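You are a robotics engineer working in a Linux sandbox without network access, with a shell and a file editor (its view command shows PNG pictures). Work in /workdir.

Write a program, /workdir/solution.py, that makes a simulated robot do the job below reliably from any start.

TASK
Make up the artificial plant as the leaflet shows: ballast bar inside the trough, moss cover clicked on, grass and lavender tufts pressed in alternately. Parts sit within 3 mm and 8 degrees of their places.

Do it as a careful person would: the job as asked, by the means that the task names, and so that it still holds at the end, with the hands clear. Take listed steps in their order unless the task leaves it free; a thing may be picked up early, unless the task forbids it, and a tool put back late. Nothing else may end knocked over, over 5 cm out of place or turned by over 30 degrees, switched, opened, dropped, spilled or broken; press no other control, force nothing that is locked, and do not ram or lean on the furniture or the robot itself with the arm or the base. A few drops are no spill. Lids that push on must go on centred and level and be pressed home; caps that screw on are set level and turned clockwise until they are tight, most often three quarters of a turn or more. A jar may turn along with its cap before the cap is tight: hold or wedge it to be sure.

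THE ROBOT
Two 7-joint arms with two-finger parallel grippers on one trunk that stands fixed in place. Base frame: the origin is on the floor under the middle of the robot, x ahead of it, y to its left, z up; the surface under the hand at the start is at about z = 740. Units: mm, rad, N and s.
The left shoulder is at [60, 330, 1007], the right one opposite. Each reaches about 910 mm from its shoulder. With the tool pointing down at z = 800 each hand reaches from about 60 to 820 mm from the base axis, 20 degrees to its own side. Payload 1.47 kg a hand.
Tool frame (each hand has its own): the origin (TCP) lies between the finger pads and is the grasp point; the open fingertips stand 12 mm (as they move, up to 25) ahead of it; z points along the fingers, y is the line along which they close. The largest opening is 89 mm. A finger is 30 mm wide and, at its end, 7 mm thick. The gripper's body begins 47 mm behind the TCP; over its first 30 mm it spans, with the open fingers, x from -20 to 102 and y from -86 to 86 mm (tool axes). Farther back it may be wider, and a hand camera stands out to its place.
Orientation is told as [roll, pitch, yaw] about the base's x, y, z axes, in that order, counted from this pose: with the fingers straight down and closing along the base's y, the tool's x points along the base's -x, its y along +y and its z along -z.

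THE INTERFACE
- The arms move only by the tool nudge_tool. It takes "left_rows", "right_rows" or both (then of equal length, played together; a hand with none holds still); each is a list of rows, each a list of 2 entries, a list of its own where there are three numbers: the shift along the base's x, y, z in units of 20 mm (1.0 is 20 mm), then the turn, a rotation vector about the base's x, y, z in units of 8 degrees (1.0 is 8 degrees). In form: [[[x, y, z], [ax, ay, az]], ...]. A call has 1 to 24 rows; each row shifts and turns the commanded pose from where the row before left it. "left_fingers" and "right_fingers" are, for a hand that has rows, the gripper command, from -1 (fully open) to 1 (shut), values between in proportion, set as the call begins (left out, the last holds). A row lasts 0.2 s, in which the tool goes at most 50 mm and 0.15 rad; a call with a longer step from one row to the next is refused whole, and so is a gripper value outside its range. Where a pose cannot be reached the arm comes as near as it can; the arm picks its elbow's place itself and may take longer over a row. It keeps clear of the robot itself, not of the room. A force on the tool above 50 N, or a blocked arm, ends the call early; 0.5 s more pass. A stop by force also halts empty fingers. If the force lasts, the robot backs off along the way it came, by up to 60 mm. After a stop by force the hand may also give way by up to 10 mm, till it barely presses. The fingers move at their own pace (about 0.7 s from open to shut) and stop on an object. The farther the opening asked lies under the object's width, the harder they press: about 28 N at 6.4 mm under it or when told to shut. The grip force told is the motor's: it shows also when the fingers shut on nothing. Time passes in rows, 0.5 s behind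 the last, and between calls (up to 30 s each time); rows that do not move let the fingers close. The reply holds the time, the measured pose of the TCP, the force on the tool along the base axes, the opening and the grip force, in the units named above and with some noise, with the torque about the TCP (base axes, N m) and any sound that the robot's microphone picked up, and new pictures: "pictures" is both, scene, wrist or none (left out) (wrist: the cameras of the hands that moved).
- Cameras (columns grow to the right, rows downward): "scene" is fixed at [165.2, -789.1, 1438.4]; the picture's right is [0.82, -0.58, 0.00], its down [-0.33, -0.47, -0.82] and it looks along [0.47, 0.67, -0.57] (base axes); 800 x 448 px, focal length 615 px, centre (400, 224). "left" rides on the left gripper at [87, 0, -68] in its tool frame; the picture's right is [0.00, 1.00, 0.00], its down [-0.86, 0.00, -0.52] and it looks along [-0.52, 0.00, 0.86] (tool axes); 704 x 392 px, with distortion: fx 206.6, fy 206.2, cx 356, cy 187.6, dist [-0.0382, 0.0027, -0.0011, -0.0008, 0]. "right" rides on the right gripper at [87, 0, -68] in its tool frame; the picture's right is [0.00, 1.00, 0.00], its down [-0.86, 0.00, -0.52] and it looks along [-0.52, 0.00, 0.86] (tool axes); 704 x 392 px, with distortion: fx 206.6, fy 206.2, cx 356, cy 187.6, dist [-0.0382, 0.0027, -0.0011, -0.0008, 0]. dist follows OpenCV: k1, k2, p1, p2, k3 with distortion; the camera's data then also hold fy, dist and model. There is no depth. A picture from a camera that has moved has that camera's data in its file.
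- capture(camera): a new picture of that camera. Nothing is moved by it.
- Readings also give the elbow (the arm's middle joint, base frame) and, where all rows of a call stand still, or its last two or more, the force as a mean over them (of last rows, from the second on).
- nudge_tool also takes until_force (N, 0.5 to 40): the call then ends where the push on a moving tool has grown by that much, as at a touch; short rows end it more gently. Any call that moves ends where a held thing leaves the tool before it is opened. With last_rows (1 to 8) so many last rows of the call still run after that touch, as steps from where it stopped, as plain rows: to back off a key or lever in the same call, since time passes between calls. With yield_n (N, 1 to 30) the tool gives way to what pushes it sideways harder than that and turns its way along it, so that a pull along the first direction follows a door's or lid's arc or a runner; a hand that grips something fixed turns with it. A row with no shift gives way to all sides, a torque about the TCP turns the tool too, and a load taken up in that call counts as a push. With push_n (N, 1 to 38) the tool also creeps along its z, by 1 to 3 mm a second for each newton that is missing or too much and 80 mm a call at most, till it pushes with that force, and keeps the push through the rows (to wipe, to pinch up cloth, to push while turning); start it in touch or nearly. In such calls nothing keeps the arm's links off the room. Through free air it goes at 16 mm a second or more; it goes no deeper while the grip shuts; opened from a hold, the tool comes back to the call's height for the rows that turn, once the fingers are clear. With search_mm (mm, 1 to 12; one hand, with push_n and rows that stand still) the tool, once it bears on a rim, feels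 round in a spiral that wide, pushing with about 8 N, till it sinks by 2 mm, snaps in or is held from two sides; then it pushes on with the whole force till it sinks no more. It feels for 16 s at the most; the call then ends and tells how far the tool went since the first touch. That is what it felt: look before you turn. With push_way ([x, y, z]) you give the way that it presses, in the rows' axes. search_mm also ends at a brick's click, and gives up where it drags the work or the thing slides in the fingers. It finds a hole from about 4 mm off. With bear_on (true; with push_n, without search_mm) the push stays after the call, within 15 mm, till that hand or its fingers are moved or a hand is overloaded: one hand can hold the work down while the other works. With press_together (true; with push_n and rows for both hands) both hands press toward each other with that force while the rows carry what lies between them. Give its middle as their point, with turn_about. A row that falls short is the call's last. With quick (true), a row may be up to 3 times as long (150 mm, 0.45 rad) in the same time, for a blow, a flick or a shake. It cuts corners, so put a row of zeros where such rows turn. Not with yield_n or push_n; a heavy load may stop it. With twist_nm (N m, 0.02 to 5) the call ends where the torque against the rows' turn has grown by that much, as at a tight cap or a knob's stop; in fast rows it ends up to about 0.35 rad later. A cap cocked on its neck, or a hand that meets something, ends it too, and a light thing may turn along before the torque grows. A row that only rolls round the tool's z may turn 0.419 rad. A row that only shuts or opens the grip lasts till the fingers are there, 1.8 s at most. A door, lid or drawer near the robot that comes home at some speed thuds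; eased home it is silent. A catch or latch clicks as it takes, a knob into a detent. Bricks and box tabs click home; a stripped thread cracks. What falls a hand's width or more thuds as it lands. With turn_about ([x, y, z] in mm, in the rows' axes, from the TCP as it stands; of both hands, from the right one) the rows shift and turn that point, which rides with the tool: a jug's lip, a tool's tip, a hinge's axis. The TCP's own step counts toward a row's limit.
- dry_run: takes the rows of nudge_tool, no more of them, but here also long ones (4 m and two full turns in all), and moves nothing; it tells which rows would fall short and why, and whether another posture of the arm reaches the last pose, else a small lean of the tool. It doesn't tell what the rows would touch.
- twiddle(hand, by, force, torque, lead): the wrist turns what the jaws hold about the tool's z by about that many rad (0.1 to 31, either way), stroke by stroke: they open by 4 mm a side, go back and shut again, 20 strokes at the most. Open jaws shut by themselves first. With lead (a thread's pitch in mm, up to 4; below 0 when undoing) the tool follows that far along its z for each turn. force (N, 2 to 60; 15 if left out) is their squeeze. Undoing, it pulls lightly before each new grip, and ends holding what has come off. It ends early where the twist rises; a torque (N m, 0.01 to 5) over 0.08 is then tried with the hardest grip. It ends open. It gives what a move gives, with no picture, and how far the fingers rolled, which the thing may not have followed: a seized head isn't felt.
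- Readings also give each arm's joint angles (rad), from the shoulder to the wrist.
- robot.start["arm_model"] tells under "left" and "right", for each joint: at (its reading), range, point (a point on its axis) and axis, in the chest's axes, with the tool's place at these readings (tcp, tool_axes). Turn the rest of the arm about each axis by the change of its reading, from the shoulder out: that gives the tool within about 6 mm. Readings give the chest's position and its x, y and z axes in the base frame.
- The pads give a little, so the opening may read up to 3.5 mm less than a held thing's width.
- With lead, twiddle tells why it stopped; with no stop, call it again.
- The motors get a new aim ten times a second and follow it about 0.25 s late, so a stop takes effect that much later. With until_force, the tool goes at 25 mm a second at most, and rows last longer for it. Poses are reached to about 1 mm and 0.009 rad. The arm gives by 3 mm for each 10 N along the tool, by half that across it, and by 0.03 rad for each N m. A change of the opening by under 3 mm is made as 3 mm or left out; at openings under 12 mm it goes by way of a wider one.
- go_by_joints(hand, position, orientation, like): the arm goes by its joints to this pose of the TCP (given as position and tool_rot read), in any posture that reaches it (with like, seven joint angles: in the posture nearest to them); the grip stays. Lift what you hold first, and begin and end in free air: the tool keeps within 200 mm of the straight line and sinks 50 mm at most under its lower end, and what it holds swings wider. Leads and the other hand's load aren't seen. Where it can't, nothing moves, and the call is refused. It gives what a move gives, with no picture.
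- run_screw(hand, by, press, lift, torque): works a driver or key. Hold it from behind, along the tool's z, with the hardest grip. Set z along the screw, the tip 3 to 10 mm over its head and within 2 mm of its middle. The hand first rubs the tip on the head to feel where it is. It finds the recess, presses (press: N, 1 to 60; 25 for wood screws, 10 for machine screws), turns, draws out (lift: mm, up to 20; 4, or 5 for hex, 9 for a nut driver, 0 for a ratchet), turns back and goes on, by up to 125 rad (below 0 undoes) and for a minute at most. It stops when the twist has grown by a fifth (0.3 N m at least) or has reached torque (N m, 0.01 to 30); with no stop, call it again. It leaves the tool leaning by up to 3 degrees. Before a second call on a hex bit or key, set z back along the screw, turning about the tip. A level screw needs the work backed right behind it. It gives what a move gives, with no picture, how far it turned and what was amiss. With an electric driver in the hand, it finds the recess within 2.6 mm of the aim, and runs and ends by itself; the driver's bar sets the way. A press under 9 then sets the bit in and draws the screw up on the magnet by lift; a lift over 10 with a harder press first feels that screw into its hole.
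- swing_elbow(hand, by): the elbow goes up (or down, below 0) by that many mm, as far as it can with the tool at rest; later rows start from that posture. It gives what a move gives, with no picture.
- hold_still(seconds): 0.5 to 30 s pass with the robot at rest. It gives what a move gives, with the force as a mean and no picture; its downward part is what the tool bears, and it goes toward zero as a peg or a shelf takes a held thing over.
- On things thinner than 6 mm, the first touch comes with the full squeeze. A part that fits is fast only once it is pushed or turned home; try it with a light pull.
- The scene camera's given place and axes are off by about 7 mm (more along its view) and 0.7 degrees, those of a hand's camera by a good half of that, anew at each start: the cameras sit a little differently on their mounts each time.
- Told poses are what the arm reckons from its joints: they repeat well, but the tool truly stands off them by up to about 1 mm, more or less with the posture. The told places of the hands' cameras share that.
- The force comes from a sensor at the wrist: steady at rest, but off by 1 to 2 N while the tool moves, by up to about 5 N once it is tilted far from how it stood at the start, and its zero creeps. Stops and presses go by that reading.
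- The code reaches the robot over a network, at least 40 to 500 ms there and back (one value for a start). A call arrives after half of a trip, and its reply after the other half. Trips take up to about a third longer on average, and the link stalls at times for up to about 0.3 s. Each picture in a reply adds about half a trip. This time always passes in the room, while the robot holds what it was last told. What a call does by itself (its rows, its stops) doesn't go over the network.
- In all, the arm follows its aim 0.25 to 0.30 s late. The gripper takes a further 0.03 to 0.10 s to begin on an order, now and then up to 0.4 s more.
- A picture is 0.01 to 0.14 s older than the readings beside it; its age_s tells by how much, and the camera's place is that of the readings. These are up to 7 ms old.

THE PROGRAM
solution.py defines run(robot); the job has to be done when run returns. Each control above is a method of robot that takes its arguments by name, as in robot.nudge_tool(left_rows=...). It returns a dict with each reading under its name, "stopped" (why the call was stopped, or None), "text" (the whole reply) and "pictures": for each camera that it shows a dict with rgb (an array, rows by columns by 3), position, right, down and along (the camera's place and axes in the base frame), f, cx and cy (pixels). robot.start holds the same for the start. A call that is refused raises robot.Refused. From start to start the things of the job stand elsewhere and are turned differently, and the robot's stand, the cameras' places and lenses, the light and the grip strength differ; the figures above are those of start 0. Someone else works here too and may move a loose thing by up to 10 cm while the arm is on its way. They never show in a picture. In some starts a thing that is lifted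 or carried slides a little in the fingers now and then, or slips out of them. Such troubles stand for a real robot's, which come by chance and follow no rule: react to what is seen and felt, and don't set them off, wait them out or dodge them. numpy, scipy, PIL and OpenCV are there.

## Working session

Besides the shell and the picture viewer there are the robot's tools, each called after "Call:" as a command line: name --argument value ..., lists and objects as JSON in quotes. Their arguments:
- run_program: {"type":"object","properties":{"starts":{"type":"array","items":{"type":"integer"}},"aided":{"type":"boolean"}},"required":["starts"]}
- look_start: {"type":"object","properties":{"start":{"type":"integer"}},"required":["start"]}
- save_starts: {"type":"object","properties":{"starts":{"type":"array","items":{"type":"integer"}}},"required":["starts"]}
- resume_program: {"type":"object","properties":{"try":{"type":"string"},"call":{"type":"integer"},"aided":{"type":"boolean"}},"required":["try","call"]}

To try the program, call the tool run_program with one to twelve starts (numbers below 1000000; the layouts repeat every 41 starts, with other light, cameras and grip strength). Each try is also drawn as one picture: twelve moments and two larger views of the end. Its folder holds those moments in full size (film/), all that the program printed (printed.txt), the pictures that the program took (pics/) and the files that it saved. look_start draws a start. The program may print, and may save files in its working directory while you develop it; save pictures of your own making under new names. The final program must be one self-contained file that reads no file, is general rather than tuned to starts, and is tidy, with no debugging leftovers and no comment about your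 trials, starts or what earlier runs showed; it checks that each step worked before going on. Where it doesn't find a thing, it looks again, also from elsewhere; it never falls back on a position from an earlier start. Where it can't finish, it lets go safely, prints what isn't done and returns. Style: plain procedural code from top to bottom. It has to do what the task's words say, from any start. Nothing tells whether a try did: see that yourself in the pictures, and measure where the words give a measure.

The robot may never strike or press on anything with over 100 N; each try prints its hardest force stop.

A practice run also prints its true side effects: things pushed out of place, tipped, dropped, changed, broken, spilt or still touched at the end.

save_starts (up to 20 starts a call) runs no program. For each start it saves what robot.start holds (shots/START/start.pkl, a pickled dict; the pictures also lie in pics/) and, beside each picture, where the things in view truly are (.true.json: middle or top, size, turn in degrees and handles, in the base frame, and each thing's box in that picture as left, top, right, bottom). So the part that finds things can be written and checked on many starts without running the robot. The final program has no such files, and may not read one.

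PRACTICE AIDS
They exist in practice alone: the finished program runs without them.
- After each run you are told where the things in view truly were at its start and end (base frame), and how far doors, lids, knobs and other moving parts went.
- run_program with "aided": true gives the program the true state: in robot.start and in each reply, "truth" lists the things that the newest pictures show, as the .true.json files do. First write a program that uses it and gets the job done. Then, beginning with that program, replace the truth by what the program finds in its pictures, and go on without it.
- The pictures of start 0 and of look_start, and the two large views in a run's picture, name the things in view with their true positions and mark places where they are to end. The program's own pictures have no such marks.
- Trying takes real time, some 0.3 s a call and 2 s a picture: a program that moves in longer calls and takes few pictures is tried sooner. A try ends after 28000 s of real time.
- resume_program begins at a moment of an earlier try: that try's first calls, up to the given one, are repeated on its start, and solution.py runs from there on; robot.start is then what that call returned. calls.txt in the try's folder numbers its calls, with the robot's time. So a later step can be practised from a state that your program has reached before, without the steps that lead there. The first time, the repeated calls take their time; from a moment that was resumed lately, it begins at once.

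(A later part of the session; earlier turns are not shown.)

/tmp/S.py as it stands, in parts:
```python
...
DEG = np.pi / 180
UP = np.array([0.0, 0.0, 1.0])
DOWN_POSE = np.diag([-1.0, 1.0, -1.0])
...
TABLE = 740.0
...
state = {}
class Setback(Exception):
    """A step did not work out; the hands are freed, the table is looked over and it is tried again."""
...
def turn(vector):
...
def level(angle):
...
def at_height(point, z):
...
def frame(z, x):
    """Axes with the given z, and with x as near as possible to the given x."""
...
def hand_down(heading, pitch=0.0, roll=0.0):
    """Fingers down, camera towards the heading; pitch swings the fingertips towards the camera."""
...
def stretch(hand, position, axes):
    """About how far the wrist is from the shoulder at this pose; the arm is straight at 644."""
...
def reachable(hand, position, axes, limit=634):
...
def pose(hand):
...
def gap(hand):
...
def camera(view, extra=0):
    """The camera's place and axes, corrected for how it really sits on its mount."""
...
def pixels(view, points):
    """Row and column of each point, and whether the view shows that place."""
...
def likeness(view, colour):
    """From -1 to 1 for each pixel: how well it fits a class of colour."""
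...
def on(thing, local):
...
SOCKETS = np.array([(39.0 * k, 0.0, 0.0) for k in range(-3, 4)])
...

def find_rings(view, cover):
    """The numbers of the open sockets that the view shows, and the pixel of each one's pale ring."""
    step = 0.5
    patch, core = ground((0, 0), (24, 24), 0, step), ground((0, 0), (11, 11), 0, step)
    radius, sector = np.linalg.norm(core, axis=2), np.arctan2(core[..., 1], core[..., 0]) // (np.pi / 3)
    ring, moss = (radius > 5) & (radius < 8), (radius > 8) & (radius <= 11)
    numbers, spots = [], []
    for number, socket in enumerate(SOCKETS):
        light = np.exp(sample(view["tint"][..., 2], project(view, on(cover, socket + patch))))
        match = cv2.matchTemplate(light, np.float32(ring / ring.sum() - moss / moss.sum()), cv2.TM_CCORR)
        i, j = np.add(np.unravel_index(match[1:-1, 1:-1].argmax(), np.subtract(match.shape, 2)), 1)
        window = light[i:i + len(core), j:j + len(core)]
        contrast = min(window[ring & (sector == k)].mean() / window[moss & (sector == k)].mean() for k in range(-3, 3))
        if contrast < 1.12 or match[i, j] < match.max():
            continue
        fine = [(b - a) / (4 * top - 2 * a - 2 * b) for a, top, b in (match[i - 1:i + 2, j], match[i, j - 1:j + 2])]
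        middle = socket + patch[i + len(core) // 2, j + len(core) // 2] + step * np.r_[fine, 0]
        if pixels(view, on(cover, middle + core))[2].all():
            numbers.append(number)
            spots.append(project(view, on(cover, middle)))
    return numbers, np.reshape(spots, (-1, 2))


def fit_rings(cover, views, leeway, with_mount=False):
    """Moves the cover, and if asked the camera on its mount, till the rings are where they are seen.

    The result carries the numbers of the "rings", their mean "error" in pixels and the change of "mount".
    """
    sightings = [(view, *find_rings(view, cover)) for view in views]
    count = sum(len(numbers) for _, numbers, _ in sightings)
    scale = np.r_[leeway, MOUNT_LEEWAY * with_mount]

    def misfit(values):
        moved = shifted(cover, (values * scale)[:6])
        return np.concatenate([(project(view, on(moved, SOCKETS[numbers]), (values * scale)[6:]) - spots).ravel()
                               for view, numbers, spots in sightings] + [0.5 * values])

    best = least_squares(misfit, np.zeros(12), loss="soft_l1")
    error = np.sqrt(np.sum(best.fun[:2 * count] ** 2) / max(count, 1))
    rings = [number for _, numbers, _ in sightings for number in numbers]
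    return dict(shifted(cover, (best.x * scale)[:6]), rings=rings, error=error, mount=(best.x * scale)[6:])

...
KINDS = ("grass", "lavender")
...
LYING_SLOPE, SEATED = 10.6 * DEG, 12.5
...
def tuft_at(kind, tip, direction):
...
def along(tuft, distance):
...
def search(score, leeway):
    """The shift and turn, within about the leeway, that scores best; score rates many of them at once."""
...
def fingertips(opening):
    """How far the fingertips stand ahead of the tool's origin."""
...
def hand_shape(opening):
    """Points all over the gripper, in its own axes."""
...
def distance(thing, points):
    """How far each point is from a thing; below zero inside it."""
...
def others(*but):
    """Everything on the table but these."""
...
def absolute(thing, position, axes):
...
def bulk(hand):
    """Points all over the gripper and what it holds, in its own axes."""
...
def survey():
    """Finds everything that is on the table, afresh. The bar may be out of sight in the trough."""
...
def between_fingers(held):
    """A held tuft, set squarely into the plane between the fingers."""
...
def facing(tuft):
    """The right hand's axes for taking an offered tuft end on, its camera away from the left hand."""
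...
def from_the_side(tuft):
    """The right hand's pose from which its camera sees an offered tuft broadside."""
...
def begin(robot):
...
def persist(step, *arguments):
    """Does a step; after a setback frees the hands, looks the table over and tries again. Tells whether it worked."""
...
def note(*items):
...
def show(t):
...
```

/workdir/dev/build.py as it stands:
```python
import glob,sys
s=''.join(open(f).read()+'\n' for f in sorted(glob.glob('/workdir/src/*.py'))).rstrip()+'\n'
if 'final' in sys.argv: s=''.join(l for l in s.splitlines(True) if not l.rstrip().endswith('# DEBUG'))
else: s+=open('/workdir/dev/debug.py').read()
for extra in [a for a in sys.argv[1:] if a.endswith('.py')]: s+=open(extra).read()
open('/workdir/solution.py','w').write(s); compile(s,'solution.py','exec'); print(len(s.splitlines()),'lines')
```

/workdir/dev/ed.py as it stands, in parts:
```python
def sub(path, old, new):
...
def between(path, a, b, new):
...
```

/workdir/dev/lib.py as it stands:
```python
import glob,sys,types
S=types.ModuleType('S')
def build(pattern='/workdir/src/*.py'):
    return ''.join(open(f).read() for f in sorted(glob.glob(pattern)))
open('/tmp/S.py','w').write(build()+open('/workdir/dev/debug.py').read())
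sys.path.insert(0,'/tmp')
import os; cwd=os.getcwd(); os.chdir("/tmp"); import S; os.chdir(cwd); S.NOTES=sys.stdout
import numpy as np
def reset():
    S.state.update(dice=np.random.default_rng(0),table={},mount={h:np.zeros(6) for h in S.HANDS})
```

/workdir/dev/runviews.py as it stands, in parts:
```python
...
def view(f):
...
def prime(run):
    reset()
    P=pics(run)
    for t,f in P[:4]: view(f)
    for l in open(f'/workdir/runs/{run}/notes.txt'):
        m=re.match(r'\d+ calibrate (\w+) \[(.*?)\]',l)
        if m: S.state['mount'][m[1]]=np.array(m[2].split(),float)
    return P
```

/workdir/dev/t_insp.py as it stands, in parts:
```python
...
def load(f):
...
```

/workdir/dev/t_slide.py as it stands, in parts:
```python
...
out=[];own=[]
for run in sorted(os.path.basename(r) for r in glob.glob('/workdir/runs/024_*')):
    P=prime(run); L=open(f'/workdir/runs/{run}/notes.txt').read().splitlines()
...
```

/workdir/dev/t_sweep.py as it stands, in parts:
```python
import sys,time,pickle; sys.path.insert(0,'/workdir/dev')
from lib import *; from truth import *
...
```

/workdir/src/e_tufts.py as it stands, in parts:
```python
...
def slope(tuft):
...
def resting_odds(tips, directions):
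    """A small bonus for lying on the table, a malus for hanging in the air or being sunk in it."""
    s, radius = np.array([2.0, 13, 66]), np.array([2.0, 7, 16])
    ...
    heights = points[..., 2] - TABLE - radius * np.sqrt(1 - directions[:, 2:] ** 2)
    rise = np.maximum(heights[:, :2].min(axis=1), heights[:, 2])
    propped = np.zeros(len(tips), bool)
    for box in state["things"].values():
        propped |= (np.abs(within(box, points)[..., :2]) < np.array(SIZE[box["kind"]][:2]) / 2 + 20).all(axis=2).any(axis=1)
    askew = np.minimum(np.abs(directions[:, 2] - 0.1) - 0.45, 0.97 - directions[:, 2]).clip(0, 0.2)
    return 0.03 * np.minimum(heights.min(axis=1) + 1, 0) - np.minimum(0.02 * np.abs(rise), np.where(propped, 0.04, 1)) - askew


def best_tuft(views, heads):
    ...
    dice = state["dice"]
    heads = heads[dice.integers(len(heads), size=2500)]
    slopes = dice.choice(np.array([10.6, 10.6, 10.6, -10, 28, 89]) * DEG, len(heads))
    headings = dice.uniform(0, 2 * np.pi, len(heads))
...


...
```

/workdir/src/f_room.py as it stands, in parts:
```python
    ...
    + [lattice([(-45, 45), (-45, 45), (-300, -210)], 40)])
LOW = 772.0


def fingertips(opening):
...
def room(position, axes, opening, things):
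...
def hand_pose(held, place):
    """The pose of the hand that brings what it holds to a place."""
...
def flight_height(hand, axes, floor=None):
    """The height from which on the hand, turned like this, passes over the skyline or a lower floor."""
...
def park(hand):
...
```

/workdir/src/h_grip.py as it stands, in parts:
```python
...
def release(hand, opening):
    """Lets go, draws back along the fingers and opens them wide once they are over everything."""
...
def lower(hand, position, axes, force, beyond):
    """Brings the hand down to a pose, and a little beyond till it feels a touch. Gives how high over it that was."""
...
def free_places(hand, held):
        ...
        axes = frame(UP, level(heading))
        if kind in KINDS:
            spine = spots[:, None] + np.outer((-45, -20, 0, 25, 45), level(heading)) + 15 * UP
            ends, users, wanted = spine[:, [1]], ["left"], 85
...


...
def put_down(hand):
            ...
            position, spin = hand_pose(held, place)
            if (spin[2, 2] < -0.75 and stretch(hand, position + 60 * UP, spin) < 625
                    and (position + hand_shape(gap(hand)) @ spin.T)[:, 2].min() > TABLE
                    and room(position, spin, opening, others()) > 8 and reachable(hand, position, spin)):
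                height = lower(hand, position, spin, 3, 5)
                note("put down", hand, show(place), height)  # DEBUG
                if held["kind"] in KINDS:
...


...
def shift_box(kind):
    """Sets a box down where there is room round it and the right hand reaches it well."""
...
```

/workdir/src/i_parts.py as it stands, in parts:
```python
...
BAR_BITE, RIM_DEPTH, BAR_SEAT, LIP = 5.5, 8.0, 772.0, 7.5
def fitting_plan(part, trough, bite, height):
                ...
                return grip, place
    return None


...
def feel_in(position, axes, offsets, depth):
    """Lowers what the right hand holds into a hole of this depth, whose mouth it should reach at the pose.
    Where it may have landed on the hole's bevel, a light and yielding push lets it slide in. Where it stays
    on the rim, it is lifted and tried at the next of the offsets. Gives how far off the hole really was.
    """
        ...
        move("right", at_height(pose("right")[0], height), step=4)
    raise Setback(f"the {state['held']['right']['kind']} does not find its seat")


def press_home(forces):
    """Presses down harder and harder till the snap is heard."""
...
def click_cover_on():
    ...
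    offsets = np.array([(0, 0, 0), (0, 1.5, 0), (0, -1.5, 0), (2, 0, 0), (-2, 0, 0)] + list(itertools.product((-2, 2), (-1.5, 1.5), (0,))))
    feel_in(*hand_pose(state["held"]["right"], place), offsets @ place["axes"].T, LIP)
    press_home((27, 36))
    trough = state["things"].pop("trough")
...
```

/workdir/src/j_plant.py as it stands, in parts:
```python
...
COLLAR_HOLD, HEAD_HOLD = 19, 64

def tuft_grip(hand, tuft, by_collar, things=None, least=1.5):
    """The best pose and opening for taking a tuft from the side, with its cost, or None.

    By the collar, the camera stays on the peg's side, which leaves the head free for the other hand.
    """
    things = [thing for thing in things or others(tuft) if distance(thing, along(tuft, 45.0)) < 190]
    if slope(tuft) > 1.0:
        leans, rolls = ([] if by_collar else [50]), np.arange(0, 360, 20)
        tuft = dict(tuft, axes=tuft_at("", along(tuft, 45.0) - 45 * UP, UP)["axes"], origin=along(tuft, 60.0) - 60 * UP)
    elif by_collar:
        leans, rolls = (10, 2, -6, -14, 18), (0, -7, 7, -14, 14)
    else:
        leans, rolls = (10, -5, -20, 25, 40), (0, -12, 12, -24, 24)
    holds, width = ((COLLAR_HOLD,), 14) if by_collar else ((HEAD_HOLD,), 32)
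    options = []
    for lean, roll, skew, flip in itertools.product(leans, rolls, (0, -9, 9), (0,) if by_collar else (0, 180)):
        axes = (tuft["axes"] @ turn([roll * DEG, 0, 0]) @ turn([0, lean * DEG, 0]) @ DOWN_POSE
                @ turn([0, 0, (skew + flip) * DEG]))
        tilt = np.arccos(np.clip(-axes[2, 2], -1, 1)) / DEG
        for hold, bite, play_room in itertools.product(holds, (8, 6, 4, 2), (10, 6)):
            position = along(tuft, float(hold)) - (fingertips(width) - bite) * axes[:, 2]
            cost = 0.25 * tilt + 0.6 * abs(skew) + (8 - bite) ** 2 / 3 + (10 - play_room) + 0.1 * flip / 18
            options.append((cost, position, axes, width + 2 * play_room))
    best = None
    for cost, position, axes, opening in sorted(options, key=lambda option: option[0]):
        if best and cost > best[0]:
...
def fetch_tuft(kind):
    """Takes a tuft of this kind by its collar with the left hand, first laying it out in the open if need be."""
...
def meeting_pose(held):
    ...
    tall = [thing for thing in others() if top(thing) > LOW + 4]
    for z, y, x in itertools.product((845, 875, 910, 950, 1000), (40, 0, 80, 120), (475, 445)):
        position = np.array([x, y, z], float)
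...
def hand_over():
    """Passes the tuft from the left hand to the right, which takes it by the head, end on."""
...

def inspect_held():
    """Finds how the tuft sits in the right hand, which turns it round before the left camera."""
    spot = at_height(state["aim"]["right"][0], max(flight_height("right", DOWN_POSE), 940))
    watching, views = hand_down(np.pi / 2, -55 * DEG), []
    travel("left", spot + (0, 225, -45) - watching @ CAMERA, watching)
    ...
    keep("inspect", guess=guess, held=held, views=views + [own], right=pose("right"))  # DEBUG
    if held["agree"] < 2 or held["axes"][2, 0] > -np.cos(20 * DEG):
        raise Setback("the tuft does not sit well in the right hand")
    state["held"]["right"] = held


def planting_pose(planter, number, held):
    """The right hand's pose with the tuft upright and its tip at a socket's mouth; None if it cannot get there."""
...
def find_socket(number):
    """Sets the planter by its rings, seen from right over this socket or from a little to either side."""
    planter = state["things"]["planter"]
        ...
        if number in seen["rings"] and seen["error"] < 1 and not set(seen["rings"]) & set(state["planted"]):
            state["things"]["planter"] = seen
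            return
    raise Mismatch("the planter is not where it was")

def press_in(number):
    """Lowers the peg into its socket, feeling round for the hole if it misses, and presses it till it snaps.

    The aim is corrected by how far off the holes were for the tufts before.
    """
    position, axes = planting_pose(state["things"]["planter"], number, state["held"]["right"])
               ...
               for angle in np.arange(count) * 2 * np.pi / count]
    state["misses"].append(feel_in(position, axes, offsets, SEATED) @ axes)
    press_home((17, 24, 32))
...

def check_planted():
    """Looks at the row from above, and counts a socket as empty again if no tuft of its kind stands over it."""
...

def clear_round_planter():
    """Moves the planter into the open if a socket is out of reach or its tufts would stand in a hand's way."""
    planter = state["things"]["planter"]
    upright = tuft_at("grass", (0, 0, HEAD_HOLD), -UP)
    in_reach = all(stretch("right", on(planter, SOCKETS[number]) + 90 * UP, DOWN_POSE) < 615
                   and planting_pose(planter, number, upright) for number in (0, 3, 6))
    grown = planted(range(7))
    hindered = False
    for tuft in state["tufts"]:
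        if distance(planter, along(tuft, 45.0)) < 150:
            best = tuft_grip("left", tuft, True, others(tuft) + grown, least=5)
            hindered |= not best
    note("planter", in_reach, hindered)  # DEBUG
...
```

```bash
cd /workdir && cat > dev/t_ring.py <<'E'
import sys,re,glob,os
from runviews import *
src=open('/tmp/S.py').read()
code=src[src.index('def find_rings'):src.index('def fit_rings')].replace('        if contrast < 1.12','        LOG.append((number,contrast,np.linalg.norm(on(cover,socket)-camera(view)[0]),bool(pixels(view,on(cover,socket+core))[2].all()),light[i+20:i+25,j+20:j+25].mean()/window[ring].mean()))\n        if contrast < 1.12')
S.LOG=[]; exec(code,S.__dict__)
op=[];pl=[];sop=[];spl=[]
for run in sorted(os.path.basename(r) for r in glob.glob('/workdir/runs/024_*')):
    P=prime(run); L=open(f'/workdir/runs/{run}/notes.txt').read().splitlines()
    planted=[];cur=None
    for l in L:
        w=l.split()
        m=re.search(r'calibrate left.*<planter \[(.*?)\] h(.*?)>',l)
        if m: box=dict(kind='planter',origin=np.array(m[1].split(),float),axes=S.frame(S.UP,S.level(float(m[2])*S.DEG)))
        if w[1]=='STEP' and w[2]=='plant': cur=int(w[3][1])
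        if w[1]=='press' and 'snap' in l and cur is not None: planted.append(cur)
        if w[1]=='socket':
            f=[f for t,f in P if t<=float(w[0])+.6 and 'right' in f][-1]
            S.LOG.clear(); S.find_rings(view(f),box)
            for n,c,d,vis,h in S.LOG:
                if vis: (pl if n in planted else op).append((round(float(c),2),int(d),round(float(h),2),n==cur,run[-3:]))
        if w[1]=='survey' and planted:
            for f in [f for t,f in P if t<=float(w[0])+.6][-4:]:
                S.LOG.clear(); S.find_rings(view(f),box)
                for n,c,d,vis,h in S.LOG:
                    if vis: (spl if n in planted else sop).append((round(float(c),2),int(d),round(float(h),2)))
print('target',sorted(o for o in op if o[3])[:8]); print('open',[o[:3] for o in sorted(op)][:60]); print('planted',sorted(pl)[-12:])
print('survey open',[o[:3] for o in sorted(sop)][::4]); print('survey planted',sorted(spl)[-12:])
E
cd dev && python3 t_ring.py
```

```text
target [(0.96, 370, 1.1, True, '100'), (1.24, 489, 0.72, True, '103'), (1.81, 236, 0.22, True, '107'), (1.83, 225, 0.09, True, '104'), (1.83, 231, 0.1, True, '107'), (1.84, 230, 0.18, True, '107'), (1.84, 232, 0.13, True, '104'), (1.84, 232, 0.16, True, '107')]
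open [(0.85, 283, 0.57), (0.86, 263, 0.98), (0.93, 266, 0.79), (0.94, 250, 1.08), (0.94, 263, 0.91), (0.94, 312, 1.08), (0.95, 253, 1.05), (0.95, 274, 0.93), (0.96, 278, 1.03), (0.96, 309, 1.42), (0.96, 370, 1.1), (0.98, 258, 0.89), (0.98, 283, 0.77), (0.99, 252, 0.98), (0.99, 263, 0.95), (0.99, 265, 0.95), (0.99, 306, 0.86), (1.0, 265, 0.97), (1.0, 272, 1.04), (1.0, 286, 0.98), (1.0, 313, 0.93), (1.01, 232, 0.39), (1.01, 256, 1.22), (1.01, 275, 1.05), (1.01, 278, 0.97), (1.01, 279, 0.89), (1.01, 307, 0.89), (1.02, 255, 1.1), (1.02, 301, 1.21), (1.02, 306, 1.0), (1.02, 312, 1.02), (1.03, 261, 0.92), (1.03, 265, 0.84), (1.03, 312, 1.44), (1.04, 261, 0.84), (1.04, 262, 0.97), (1.05, 228, 0.44), (1.05, 230, 0.4), (1.05, 256, 1.21), (1.06, 261, 1.0), (1.08, 256, 1.5), (1.08, 266, 0.58), (1.08, 308, 1.12), (1.09, 279, 1.42), (1.1, 309, 1.08), (1.11, 277, 2.0), (1.12, 262, 0.68), (1.12, 307, 1.08), (1.13, 311, 1.28), (1.24, 489, 0.72), (1.28, 249, 0.43), (1.3, 459, 0.7), (1.31, 467, 0.71), (1.34, 430, 0.66), (1.45, 235, 0.2), (1.51, 244, 0.4), (1.6, 237, 0.18), (1.63, 243, 0.12), (1.72, 252, 0.2), (1.74, 236, 0.21)]
planted [(1.13, 339, 1.18, False, '107'), (1.14, 245, 0.69, False, '100'), (1.14, 249, 0.67, False, '106'), (1.14, 337, 1.41, False, '105'), (1.16, 245, 0.63, False, '100'), (1.17, 244, 0.68, False, '100'), (1.18, 302, 1.26, False, '104'), (1.18, 309, 1.44, False, '100'), (1.19, 302, 1.41, False, '101'), (1.19, 306, 1.41, False, '104'), (1.2, 305, 1.27, False, '102'), (1.21, 298, 1.31, False, '103')]
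survey open [(0.99, 425, 1.12), (1.04, 479, 1.43), (1.14, 379, 0.39), (1.28, 612, 0.67), (1.42, 345, 0.43), (1.49, 378, 0.52), (1.51, 392, 0.53), (1.53, 385, 0.54), (1.57, 623, 0.25), (1.58, 327, 0.15), (1.59, 362, 0.35), (1.6, 322, 0.33), (1.61, 583, 0.22), (1.64, 321, 0.33), (1.64, 582, 0.22), (1.66, 312, 0.31), (1.67, 322, 0.35), (1.71, 494, 0.18), (1.75, 320, 0.4), (1.79, 313, 0.26)]
survey planted [(1.09, 362, 1.21), (1.1, 338, 0.64), (1.11, 331, 0.84), (1.11, 343, 1.11), (1.11, 360, 1.17), (1.12, 321, 0.76), (1.12, 344, 1.18), (1.12, 363, 0.99), (1.12, 381, 1.04), (1.14, 321, 0.95), (1.14, 362, 1.06), (1.15, 320, 1.08)]
```

```bash
cd /workdir && cat > dev/t_meet.py <<'E'
import pickle,types
from lib import *
st=pickle.load(open('/workdir/shots/0/start.pkl','rb'))
S.begin(types.SimpleNamespace(start=st))
S.state['reading']=dict(st,left_finger_gap=14.)
D=S.DEG
for dr in (-30,-10,16,30,45):
    d=np.array([-np.cos(dr*D),0,np.sin(dr*D)])
    held=S.between_fingers(S.tuft_at('grass',np.array([0,0,18.])-19*d,d)); S.state['held']['left']=held
    for sl in (65,50):
        axes=S.hand_down(np.pi/2,-np.clip(dr+sl,40,95)*D)
        print('droop',dr,'slope',sl)
        for z in (845,875,910,950,1000):
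            row=''
            for x in (415,445,475,505):
                for y in (-80,-40,0,40,80,120,160):
                    p=np.array([x,y,z],float); t=S.absolute(held,p,axes)
                    takes=[S.from_the_side(t)]+[(S.along(t,s),S.facing(t)) for s in (67.,150.)]
                    pts=np.vstack([p+S.bulk('left')@axes.T]+[a+S.hand_shape(S.OPEN)@b.T for a,b in takes])
                    row+= 'v' if pts[:,2].min()<S.LOW+10 else 'L' if not S.reachable('left',p,axes) else next((str(k) for k,tk in enumerate(takes) if not S.reachable('right',*tk,628)),'.')
                row+=' '
            print('  ',z,row)
E
cd dev && python3 t_meet.py; cd ..; for f in runs/024_*/notes.txt; do awk '/ feel /{n++} / press /{if(n)printf "%d ",n; n=0}' $f; echo; done
```

```text
droop -30 slope 65
   845 ....LLL ......0 .....00 ....000 
   875 ....LLL ......0 .....00 ...0000 
   910 .....LL .....00 ....000 ..00000 
   950 ......0 ....000 ...0000 0000000 
   1000 ....000 ...0000 0000000 0000000 
droop -30 slope 50
   845 ....LLL ......0 .....00 ....000 
   875 ....LLL ......0 .....00 ...0000 
   910 .....LL .....00 ....000 ..00000 
   950 ......0 ....000 ...0000 0000000 
   1000 ....000 ...0000 0000000 0000000 
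droop -10 slope 65
   845 ...LLLL ....... .....00 ....000 
   875 ...LLLL ......0 .....00 ...0000 
   910 ...LLLL .....00 ....000 ..00000 
   950 ...LLLL ....000 ...0000 0000000 
   1000 ....000 ...0000 0000000 0000000 
droop -10 slope 50
   845 11..LLL ....... .....00 ....000 
   875 11..LLL ......0 .....00 ...0000 
   910 .....LL ......0 ....000 ..00000 
   950 ......0 .....00 ...0000 0000000 
   1000 .....00 ...0000 0000000 0000000 
droop 16 slope 65
   845 vvvvvvv vvvvvvv vvvvvvv vvvvvvv 
   875 vvvvvvv vvvvvvv vvvvvvv vvvvvvv 
   910 ..LLLLL .....00 ....000 ..00000 
   950 ..LLLLL ....000 ..00000 0000000 
   1000 ..LLLLL ..00000 0000000 0000000 
droop 16 slope 50
   845 vvvvvvv vvvvvvv vvvvvvv vvvvvvv 
   875 11LLLLL ......0 .....00 ...0000 
   910 ..LLLLL ......0 ....000 ..00000 
   950 ..LLLLL .....00 ...0000 0000000 
   1000 ...LLLL ...0000 0000000 0000000 
droop 30 slope 65
   845 vvvvvvv vvvvvvv vvvvvvv vvvvvvv 
   875 vvvvvvv vvvvvvv vvvvvvv vvvvvvv 
   910 ....L.. .....00 ....000 .000000 
   950 ..LLLLL ....000 ..00000 0000000 
   1000 ..LLLLL ..00000 0000000 0000000 
droop 30 slope 50
   845 vvvvvvv vvvvvvv vvvvvvv vvvvvvv 
   875 11.LLLL ......0 .....00 ...0000 
   910 ..LLLLL ......0 ....000 ..00000 
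   950 ..LLLLL .....00 ...0000 0000000 
   1000 ..LLLLL ...0000 0000000 0000000 
droop 45 slope 65
   845 vvvvvvv vvvvvvv vvvvvvv vvvvvvv 
   875 vvvvvvv vvvvvvv vvvvvvv vvvvvvv 
   910 ....L.. .....00 ....000 ..00000 
   950 ..LLLLL ....000 ...0000 0000000 
   1000 ..LLLLL ...0000 0000000 0000000 
droop 45 slope 50
   845 vvvvvvv vvvvvvv vvvvvvv vvvvvvv 
   875 vvvvvvv vvvvvvv vvvvvvv vvvvvvv 
   910 ....L.. .....00 ....000 ..00000 
   950 ..LLLLL ....000 ...0000 0000000 
   1000 ..LLLLL ...0000 0000000 0000000 
1 1 1 5 1 1 5 1 
1 2 1 1 2 1 2 1 
1 4 1 4 1 1 1 1 
1 1 1 1 1 1 1 
1 1 1 1 1 7 1 1 
1 1 1 1 1 1 1 1 
1 1 1 1 1 1 1 1 
1 4 1 1 1 1 1 5 
```

```bash
cd /workdir && cat dev/ed.py && cat > /tmp/e1.py <<'E'
import sys; sys.path.insert(0,'/workdir/dev')
from ed import sub, between
sub('d_rings.py','contrast < 1.12','contrast < 1.3')
# tufts standing on their heads
sub('e_tufts.py','''    """A small bonus for lying on the table, a malus for hanging in the air or being sunk in it."""''',
'''    """A malus for hanging in the air or being sunk in the table. A fallen tuft may also stand on its head."""''')
sub('e_tufts.py','''    rise = np.maximum(heights[:, :2].min(axis=1), heights[:, 2])
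''','''    rise = np.where(directions[:, 2] < -0.97, tips[:, 2] - 90 - TABLE, np.maximum(heights[:, :2].min(axis=1), heights[:, 2]))
''')
sub('e_tufts.py','0.97 - directions[:, 2]).clip','0.97 - np.abs(directions[:, 2])).clip')
sub('e_tufts.py','np.array([10.6, 10.6, 10.6, -10, 28, 89])','np.array([10.6, 10.6, 10.6, 10.6, -10, 28, 89, -89])')
sub('e_tufts.py','size=2500','size=3200')
between('j_plant.py','def tuft_grip','    best = None','''def tuft_grip(hand, tuft, by_collar, things=None, least=1.5):
    """The best pose and opening for taking a tuft from the side, with its cost, or None.

    By the collar, the camera stays on the peg's side, which leaves the head free for the other hand.
    """
    things = [thing for thing in things or others(tuft) if distance(thing, along(tuft, 45.0)) < 190]
    hold, width = (COLLAR_HOLD, 14) if by_collar else (HEAD_HOLD, 32)
    if abs(slope(tuft)) > 1.0:
        direction = np.sign(slope(tuft)) * UP
        leans = {(True, False): (50,), (False, True): (-45, -30)}.get((direction[2] > 0, by_collar), ())
        rolls, tuft = np.arange(0, 360, 20), tuft_at(tuft["kind"], along(tuft, hold) - hold * direction, direction)
    elif by_collar:
        leans, rolls = (10, 2, -6, -14, 18), (0, -7, 7, -14, 14)
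    else:
        leans, rolls = (10, -5, -20, 25, 40), (0, -12, 12, -24, 24)
    options = []
    for lean, roll, skew, flip in itertools.product(leans, rolls, (0, -9, 9), (0,) if by_collar else (0, 180)):
        axes = (tuft["axes"] @ turn([roll * DEG, 0, 0]) @ turn([0, lean * DEG, 0]) @ DOWN_POSE
                @ turn([0, 0, (skew + flip) * DEG]))
        tilt = np.arccos(np.clip(-axes[2, 2], -1, 1)) / DEG
        for bite, slack in itertools.product((8, 6, 4, 2), (10, 6)):
            position = along(tuft, hold) - (fingertips(width) - bite) * axes[:, 2]
            cost = 0.25 * tilt + 0.6 * abs(skew) + (8 - bite) ** 2 / 3 + (10 - slack) + flip / 180
            options.append((cost, position, axes, width + 2 * slack))
''')
E
python3 /tmp/e1.py; sed -n 28,42p src/j_plant.py
```

```text
def sub(path, old, new):
    path='/workdir/src/'+path; s=open(path).read(); assert s.count(old)==1,(path,old[:60],s.count(old)); open(path,'w').write(s.replace(old,new))
def between(path, a, b, new):
    path='/workdir/src/'+path; s=open(path).read(); i=s.index(a); j=s.index(b,i+1) if b else len(s); open(path,'w').write(s[:i]+new+s[j:])
            position = along(tuft, hold) - (fingertips(width) - bite) * axes[:, 2]
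            cost = 0.25 * tilt + 0.6 * abs(skew) + (8 - bite) ** 2 / 3 + (10 - slack) + flip / 180
            options.append((cost, position, axes, width + 2 * slack))
    best = None
    for cost, position, axes, opening in sorted(options, key=lambda option: option[0]):
        if best and cost > best[0]:
            break
        shape = position + hand_shape(opening) @ axes.T
        if stretch(hand, position, axes) > 636 or shape[:, 2].min() < TABLE + 1.8:
            continue
        space = clearance(shape, things)
        cost += 2 * max(6 - space, 0) + 0.2 * max(stretch(hand, position, axes) - 615, 0)
        if space > least and (not best or cost < best[0]) and reachable(hand, position, axes, 636):
            best = cost, position, axes, opening
    return best
```

```bash
cd /workdir && cat > /tmp/e2.py <<'E'
import sys; sys.path.insert(0,'/workdir/dev')
from ed import sub, between
sub('j_plant.py','''itertools.product((845, 875, 910, 950, 1000), (40, 0, 80, 120), (475, 445)):''',
 '''itertools.product((845, 875, 910, 950, 1000), (40, 0, 80, -40, -80), (475, 445, 415)):''')
between('j_plant.py','def inspect_held','    watching, views','''def inspect_held(spot):
    """Finds how the tuft sits in the right hand, which turns it round before the left camera. Gives its own view of it."""
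    spot = at_height(spot, max(flight_height("right", DOWN_POSE), 940))
''')
sub('j_plant.py','''    if held["agree"] < 2 or held["axes"][2, 0] > -np.cos(20 * DEG):
        raise Setback("the tuft does not sit well in the right hand")
    state["held"]["right"] = held
''','''    if held["agree"] < 2 or held["axes"][2, 0] > -np.cos(20 * DEG) or held["origin"][2] < 50:
        raise Setback("the tuft does not sit well in the right hand")
    state["held"]["right"] = held
    return own


def sits_alike(before, after):
    """Tells whether two views of the right camera show the tuft at the same place between the fingers."""
    kind = state["held"]["right"]["kind"]
    windows = [cv2.GaussianBlur(likeness(view, kind), (0, 0), 3)[215:365, 335:378].ravel() for view in (before, after)]
    note("alike", np.corrcoef(windows)[0, 1])  # DEBUG
    return np.corrcoef(windows)[0, 1] > 0.78
''')
sub('j_plant.py','''from a little to either side."""''','''from a little to either side. Gives that view."""''')
sub('j_plant.py','''            state["things"]["planter"] = seen
            return
''','''            state["things"]["planter"] = seen
            return view
''')
sub('j_plant.py','''    The aim is corrected by how far off the holes were for the tufts before.
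''','''    The aim is corrected by how far off the holes were for the tufts before. Tells whether it found the hole.
''')
between('j_plant.py','    state["misses"].append(feel_in','def check_planted','''    miss = feel_in(position, axes, offsets, SEATED)
    if miss is None:
        return False
    press_home((17, 24, 32))
    state["misses"].append(miss @ axes)
    state["planted"].append(number)
    release("right", 50)
    return True


def plant(number):
    fetch_tuft(KINDS[number % 2])
    hand_over()
    spot = state["aim"]["right"][0]
    for _ in range(3):
        view = inspect_held(spot)
        park("left")
        if sits_alike(view, find_socket(number)) and press_in(number):
            return
    raise Setback("the tuft does not find its socket")


''')
sub('i_parts.py','''Gives how far off the hole really was.''','''Gives how far off the hole was, or None.''')
sub('i_parts.py','''    raise Setback(f"the {state['held']['right']['kind']} does not find its seat")
''','''    return None
''')
sub('i_parts.py','''    feel_in(*hand_pose(state["held"]["right"], place), offsets @ place["axes"].T, LIP)
''','''    if feel_in(*hand_pose(state["held"]["right"], place), offsets @ place["axes"].T, LIP) is None:
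        raise Setback("the cover does not find its seat")
''')
sub('h_grip.py','''            if (spin[2, 2] < -0.75 and stretch(hand, position + 60 * UP, spin) < 625
                    and (position + hand_shape(gap(hand)) @ spin.T)[:, 2].min() > TABLE
                    and room(position, spin, opening, others()) > 8 and reachable(hand, position, spin)):
                height = lower(hand, position, spin, 3, 5)
''','''            under = (position + hand_shape(gap(hand)) @ spin.T)[:, 2].min() - TABLE
            if (spin[2, 2] < -0.75 and under > 0 and stretch(hand, position + 60 * UP, spin) < 625
                    and room(position, spin, opening, others()) > 8 and reachable(hand, position, spin)):
                height = lower(hand, position, spin, 3, max(under - 4, 5))
''')
sub('h_grip.py','''        if kind in KINDS:
            cost += 60''','''        if kind in ("trough", "planter"):
            cost += np.maximum(200 - np.linalg.norm((spine - MEETING)[..., :2], axis=-1).min(axis=1), 0)
        if kind in KINDS:
            cost += 60''')
sub('f_room.py','LOW = 772.0\n','LOW = 772.0\nMEETING = np.array([475.0, 0.0, 790.0])\n')
between('j_plant.py','def clear_round_planter',None,'''def clear_round_planter():
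    """Moves the planter into the open if a socket is out of reach or its tufts would stand in the hands' way."""
    planter = state["things"]["planter"]
    upright = tuft_at("grass", (0, 0, HEAD_HOLD), -UP)
    in_reach = all(stretch("right", on(planter, SOCKETS[number]) + 90 * UP, DOWN_POSE) < 615
                   and planting_pose(planter, number, upright) for number in (0, 3, 6))
    hindered = any(not tuft_grip("left", tuft, True, others(tuft) + planted(range(7)), least=5)
                   for tuft in state["tufts"] if distance(planter, along(tuft, 45.0)) < 150)
    note("planter", in_reach, hindered, distance(planter, MEETING))  # DEBUG
    if hindered or not in_reach or distance(planter, MEETING) < 110:
        shift_box("planter")
''')
E
python3 /tmp/e2.py; python3 dev/build.py
cat > dev/t_head.py <<'E'
import pickle,types
from runviews import *
run='024_start103'
st=pickle.load(open('/workdir/shots/0/start.pkl','rb')); S.begin(types.SimpleNamespace(start=st))
P=prime(run)
S.state['planted']=[0,2,4,6,1,3]; S.state['parts']=['planter']
S.state['things']={'planter':dict(kind='planter',origin=np.array([482,-301,799.5]),axes=S.frame(S.UP,S.level(120*S.DEG)))}
S.park=lambda h:None
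for T in (1551,1587,1617,1653,1691,1732):
    V=[view(f) for t,f in P if t<=T+.6][-4:]
    S.sweep=lambda a:V
    S.survey(); print([S.show(t) for t in S.state['tufts']], S.show(S.state['things']['planter']))
    for t in S.state['tufts']:
        g=S.tuft_grip('left',t,True); print(g)
E
cd dev; python3 t_head.py | grep -v "box\|survey"
```

```text
1851 lines
['<l [336.4 -60.9 785. ] h-65 s-85 q0.32>'] <planter [ 482.6 -301.9  799.5] h119.6>
(np.float64(11.250000000000002), array([335.37, -70.96, 823.08]), array([[ 0.  ,  1.  ,  0.  ],
       [ 0.71,  0.  ,  0.71],
       [ 0.71,  0.  , -0.71]]), 34)
['<l [338.1 -62.8 785.1] h-38 s-82 q0.29>'] <planter [ 481.7 -301.7  799.5] h119.1>
(np.float64(11.250000000000002), array([335.31, -72.87, 823.13]), array([[ 0.  ,  1.  ,  0.  ],
       [ 0.71,  0.  ,  0.71],
       [ 0.71,  0.  , -0.71]]), 34)
['<l [336.3 -63.7 785.2] h-81 s-86 q0.35>'] <planter [ 482.9 -301.8  799.5] h120.4>
(np.float64(11.250000000000002), array([336.04, -74.02, 823.33]), array([[ 0.  ,  1.  ,  0.  ],
       [ 0.71,  0.  ,  0.71],
       [ 0.71,  0.  , -0.71]]), 34)
['<l [336.  -60.8 785.2] h-6 s-88 q0.31>'] <planter [ 482.7 -301.9  799.5] h119.5>
(np.float64(11.250000000000002), array([335.08, -72.98, 823.4 ]), array([[ 0.  ,  1.  ,  0.  ],
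       [ 0.71,  0.  ,  0.71],
       [ 0.71,  0.  , -0.71]]), 34)
['<l [336.4 -59.4 785. ] h43 s-83 q0.25>'] <planter [ 481.7 -301.8  799.5] h119.1>
(np.float64(11.250000000000002), array([334.2 , -73.69, 823.08]), array([[ 0.  ,  1.  ,  0.  ],
       [ 0.71,  0.  ,  0.71],
       [ 0.71,  0.  , -0.71]]), 34)
['<l [336.6 -62.1 784.5] h-61 s-84 q0.35>'] <planter [ 482.7 -301.8  799.5] h120.3>
(np.float64(11.250000000000002), array([335.25, -71.99, 822.6 ]), array([[ 0.  ,  1.  ,  0.  ],
       [ 0.71,  0.  ,  0.71],
       [ 0.71,  0.  , -0.71]]), 34)
```

```bash
cd /workdir && cat > dev/x_head.py <<'E'

def run(robot):
    begin(robot)
    state["parts"] = ["planter"]; state["planted"] = [0, 2, 4, 6, 1, 3]
    state["mount"] = {"right": np.array([1.21, 1.72, 4.77, 0, 0, 0]), "left": np.array([1.04, -3.65, 2.6, 0, 0, 0])}
    state["things"]["planter"] = dict(kind='planter', origin=np.array([482, -301, 799.5]), axes=frame(UP, level(120 * DEG)))
    survey()
    print(persist(plant, 5))
    persist(check_planted); persist(free_hands)
E
cat > dev/stress.py <<'E'

STRESS = {"rng": None, "left": {"tuft": 6, "bar": 1, "cover": 1, "trough": 1, "planter": 1}}
ODDS = {"tuft": 0.10, "bar": 0.3, "cover": 0.3, "trough": 0.3, "planter": 0.3}
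plain_play = play
def true_tuft(*a): return None
def keep(*a, **k): pass
def play(hand, poses, opening=None, rest=0, **options):
    if STRESS["rng"] is None:
        STRESS["rng"] = np.random.default_rng(int(state["robot"].start["pictures"]["left"]["rgb"].sum()))
    held = state["held"][hand]
    if held and len(poses) > 3 and not options and opening is None:
        key = "tuft" if held["kind"] in KINDS else held["kind"]
        if STRESS["left"][key] and STRESS["rng"].random() < ODDS[key]:
            STRESS["left"][key] -= 1
            k = STRESS["rng"].integers(1, len(poses))
            plain_play(hand, poses[:k])
            note("STRESS drop", hand, held["kind"], pose(hand)[0])
            state["held"][hand] = None
            plain_play(hand, poses[k:k + 3], opening=gap(hand) + 12, rest=2)
            plain_play(hand, [], opening=0, rest=3)
            raise Setback(f"STRESS {held['kind']}")
    return plain_play(hand, poses, opening, rest, **options)
E
python3 dev/build.py dev/x_head.py
```

```text
1860 lines
```

Call:
resume_program --try "024_start103" --call 772 --aided true

```text
start 103: the program ran to its end; ended at 1693 s after 87 calls; force stops 0; side effects: none; picture: runs/025_start103/film.png
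truly, at the start (base frame, mm): plant trough middle [457.0, -152.0, 765.0], turned -35.0 degrees; ballast bar middle [555.0, -473.0, 754.0], turned -138.0 degrees; moss cover middle [563.0, -327.0, 748.0], turned 3.0 degrees; grass tuft middle [643.0, -88.0, 753.0], turned -178.0 degrees; lavender tuft middle [545.0, 340.0, 753.0], turned -6.0 degrees; grass tuft middle [408.0, 27.0, 753.0], turned -144.0 degrees; lavender tuft middle [705.0, 111.0, 753.0], turned 168.0 degrees; grass tuft middle [674.0, -217.0, 753.0], turned -55.0 degrees; lavender tuft middle [647.0, 241.0, 753.0], turned -49.0 degrees; grass tuft middle [694.0, -7.0, 753.0], turned -139.0 degrees; tuft rack middle [550.0, 145.0, 748.0], turned -90.0 degrees; leaflet middle [858.0, -98.0, 873.0], turned -92.0 degrees
truly, at the end (base frame, mm): plant trough middle [482.0, -301.0, 765.0], turned -60.0 degrees; moss cover middle [482.0, -301.0, 791.0], turned 120.0 degrees; grass tuft middle [424.0, -200.0, 832.0], turned 164.0 degrees; lavender tuft middle [521.0, -369.0, 832.0], turned -140.0 degrees; grass tuft middle [541.0, -403.0, 832.0], turned -163.0 degrees; lavender tuft middle [443.0, -234.0, 832.0], turned -58.0 degrees; grass tuft middle [463.0, -267.0, 832.0], turned 163.0 degrees; lavender tuft middle [482.0, -301.0, 832.0], turned -162.0 degrees; grass tuft middle [502.0, -335.0, 832.0], turned -123.0 degrees; tuft rack middle [550.0, 145.0, 748.0], turned -90.0 degrees
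True
```

```bash
cd /workdir && cut -c1-220 runs/025_start103/notes.txt | tail -22; python3 dev/build.py dev/stress.py
```

```text
1553 STEP plant (5,) 0
1553 chosen <l [337.1 -63.8 785.8] h-74 s-80 q0.31> left True 11.25 34
1563 examine <l [332.9 -60.4 787.2] h177 s-84 q1.12>
1577 grasp left lavender 14.10 [ 0.31 -0.26 -0.74]
1596 offered [474.4  40.5 908.9] 45.32 44.65 <l [472.9   3.4 932.1] h-92 s50 q0.42> ('l', [474.0, 7.0, 931.0], 95.0, 40, array([ -1.3 ,   0.91, 104.18]), 88.7, 0.1)
1609 received 67.00 32.50 [3.0, -1.0, -0.8]
1640 peg fit [array([-0. , -0.2,  0.1, -0. ]), array([-0.4, -0.1,  0. ,  1.1]), array([ 0.6, -0.3,  2.5, -5.9]), array([-0.1,  0. ,  2.3,  0.1])] [-0.77 13.76]
1640 inspect [ 2.15 -1.85 69.04] [ 2.3  -0.76 24.06] 3 ('l', [473.0, -9.0, 934.0], 32.0, 1, array([ 2.58, -0.45, 25.29]), 32.5, 27.9)
1649 socket 5 [0.41 2.12 0.  ] [5] 0.01
1649 alike 0.99
1659 feel [0. 0. 0.] [-0.05 -1.1   1.93]
1661   pushed [-0.13 -2.01 10.01]
1664 press 17 ['heard: snap'] [ 442.4 -231.6  857.4] [-2.7, -0.7, 16.4]
1670 STEP check_planted () 0
1679 check 0 0.94
1679 check 2 0.98
1679 check 4 0.97
1679 check 6 0.05
1679 check 1 0.76
1679 check 3 0.89
1679 check 5 0.93
1679 STEP free_hands () 0
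1873 lines
```

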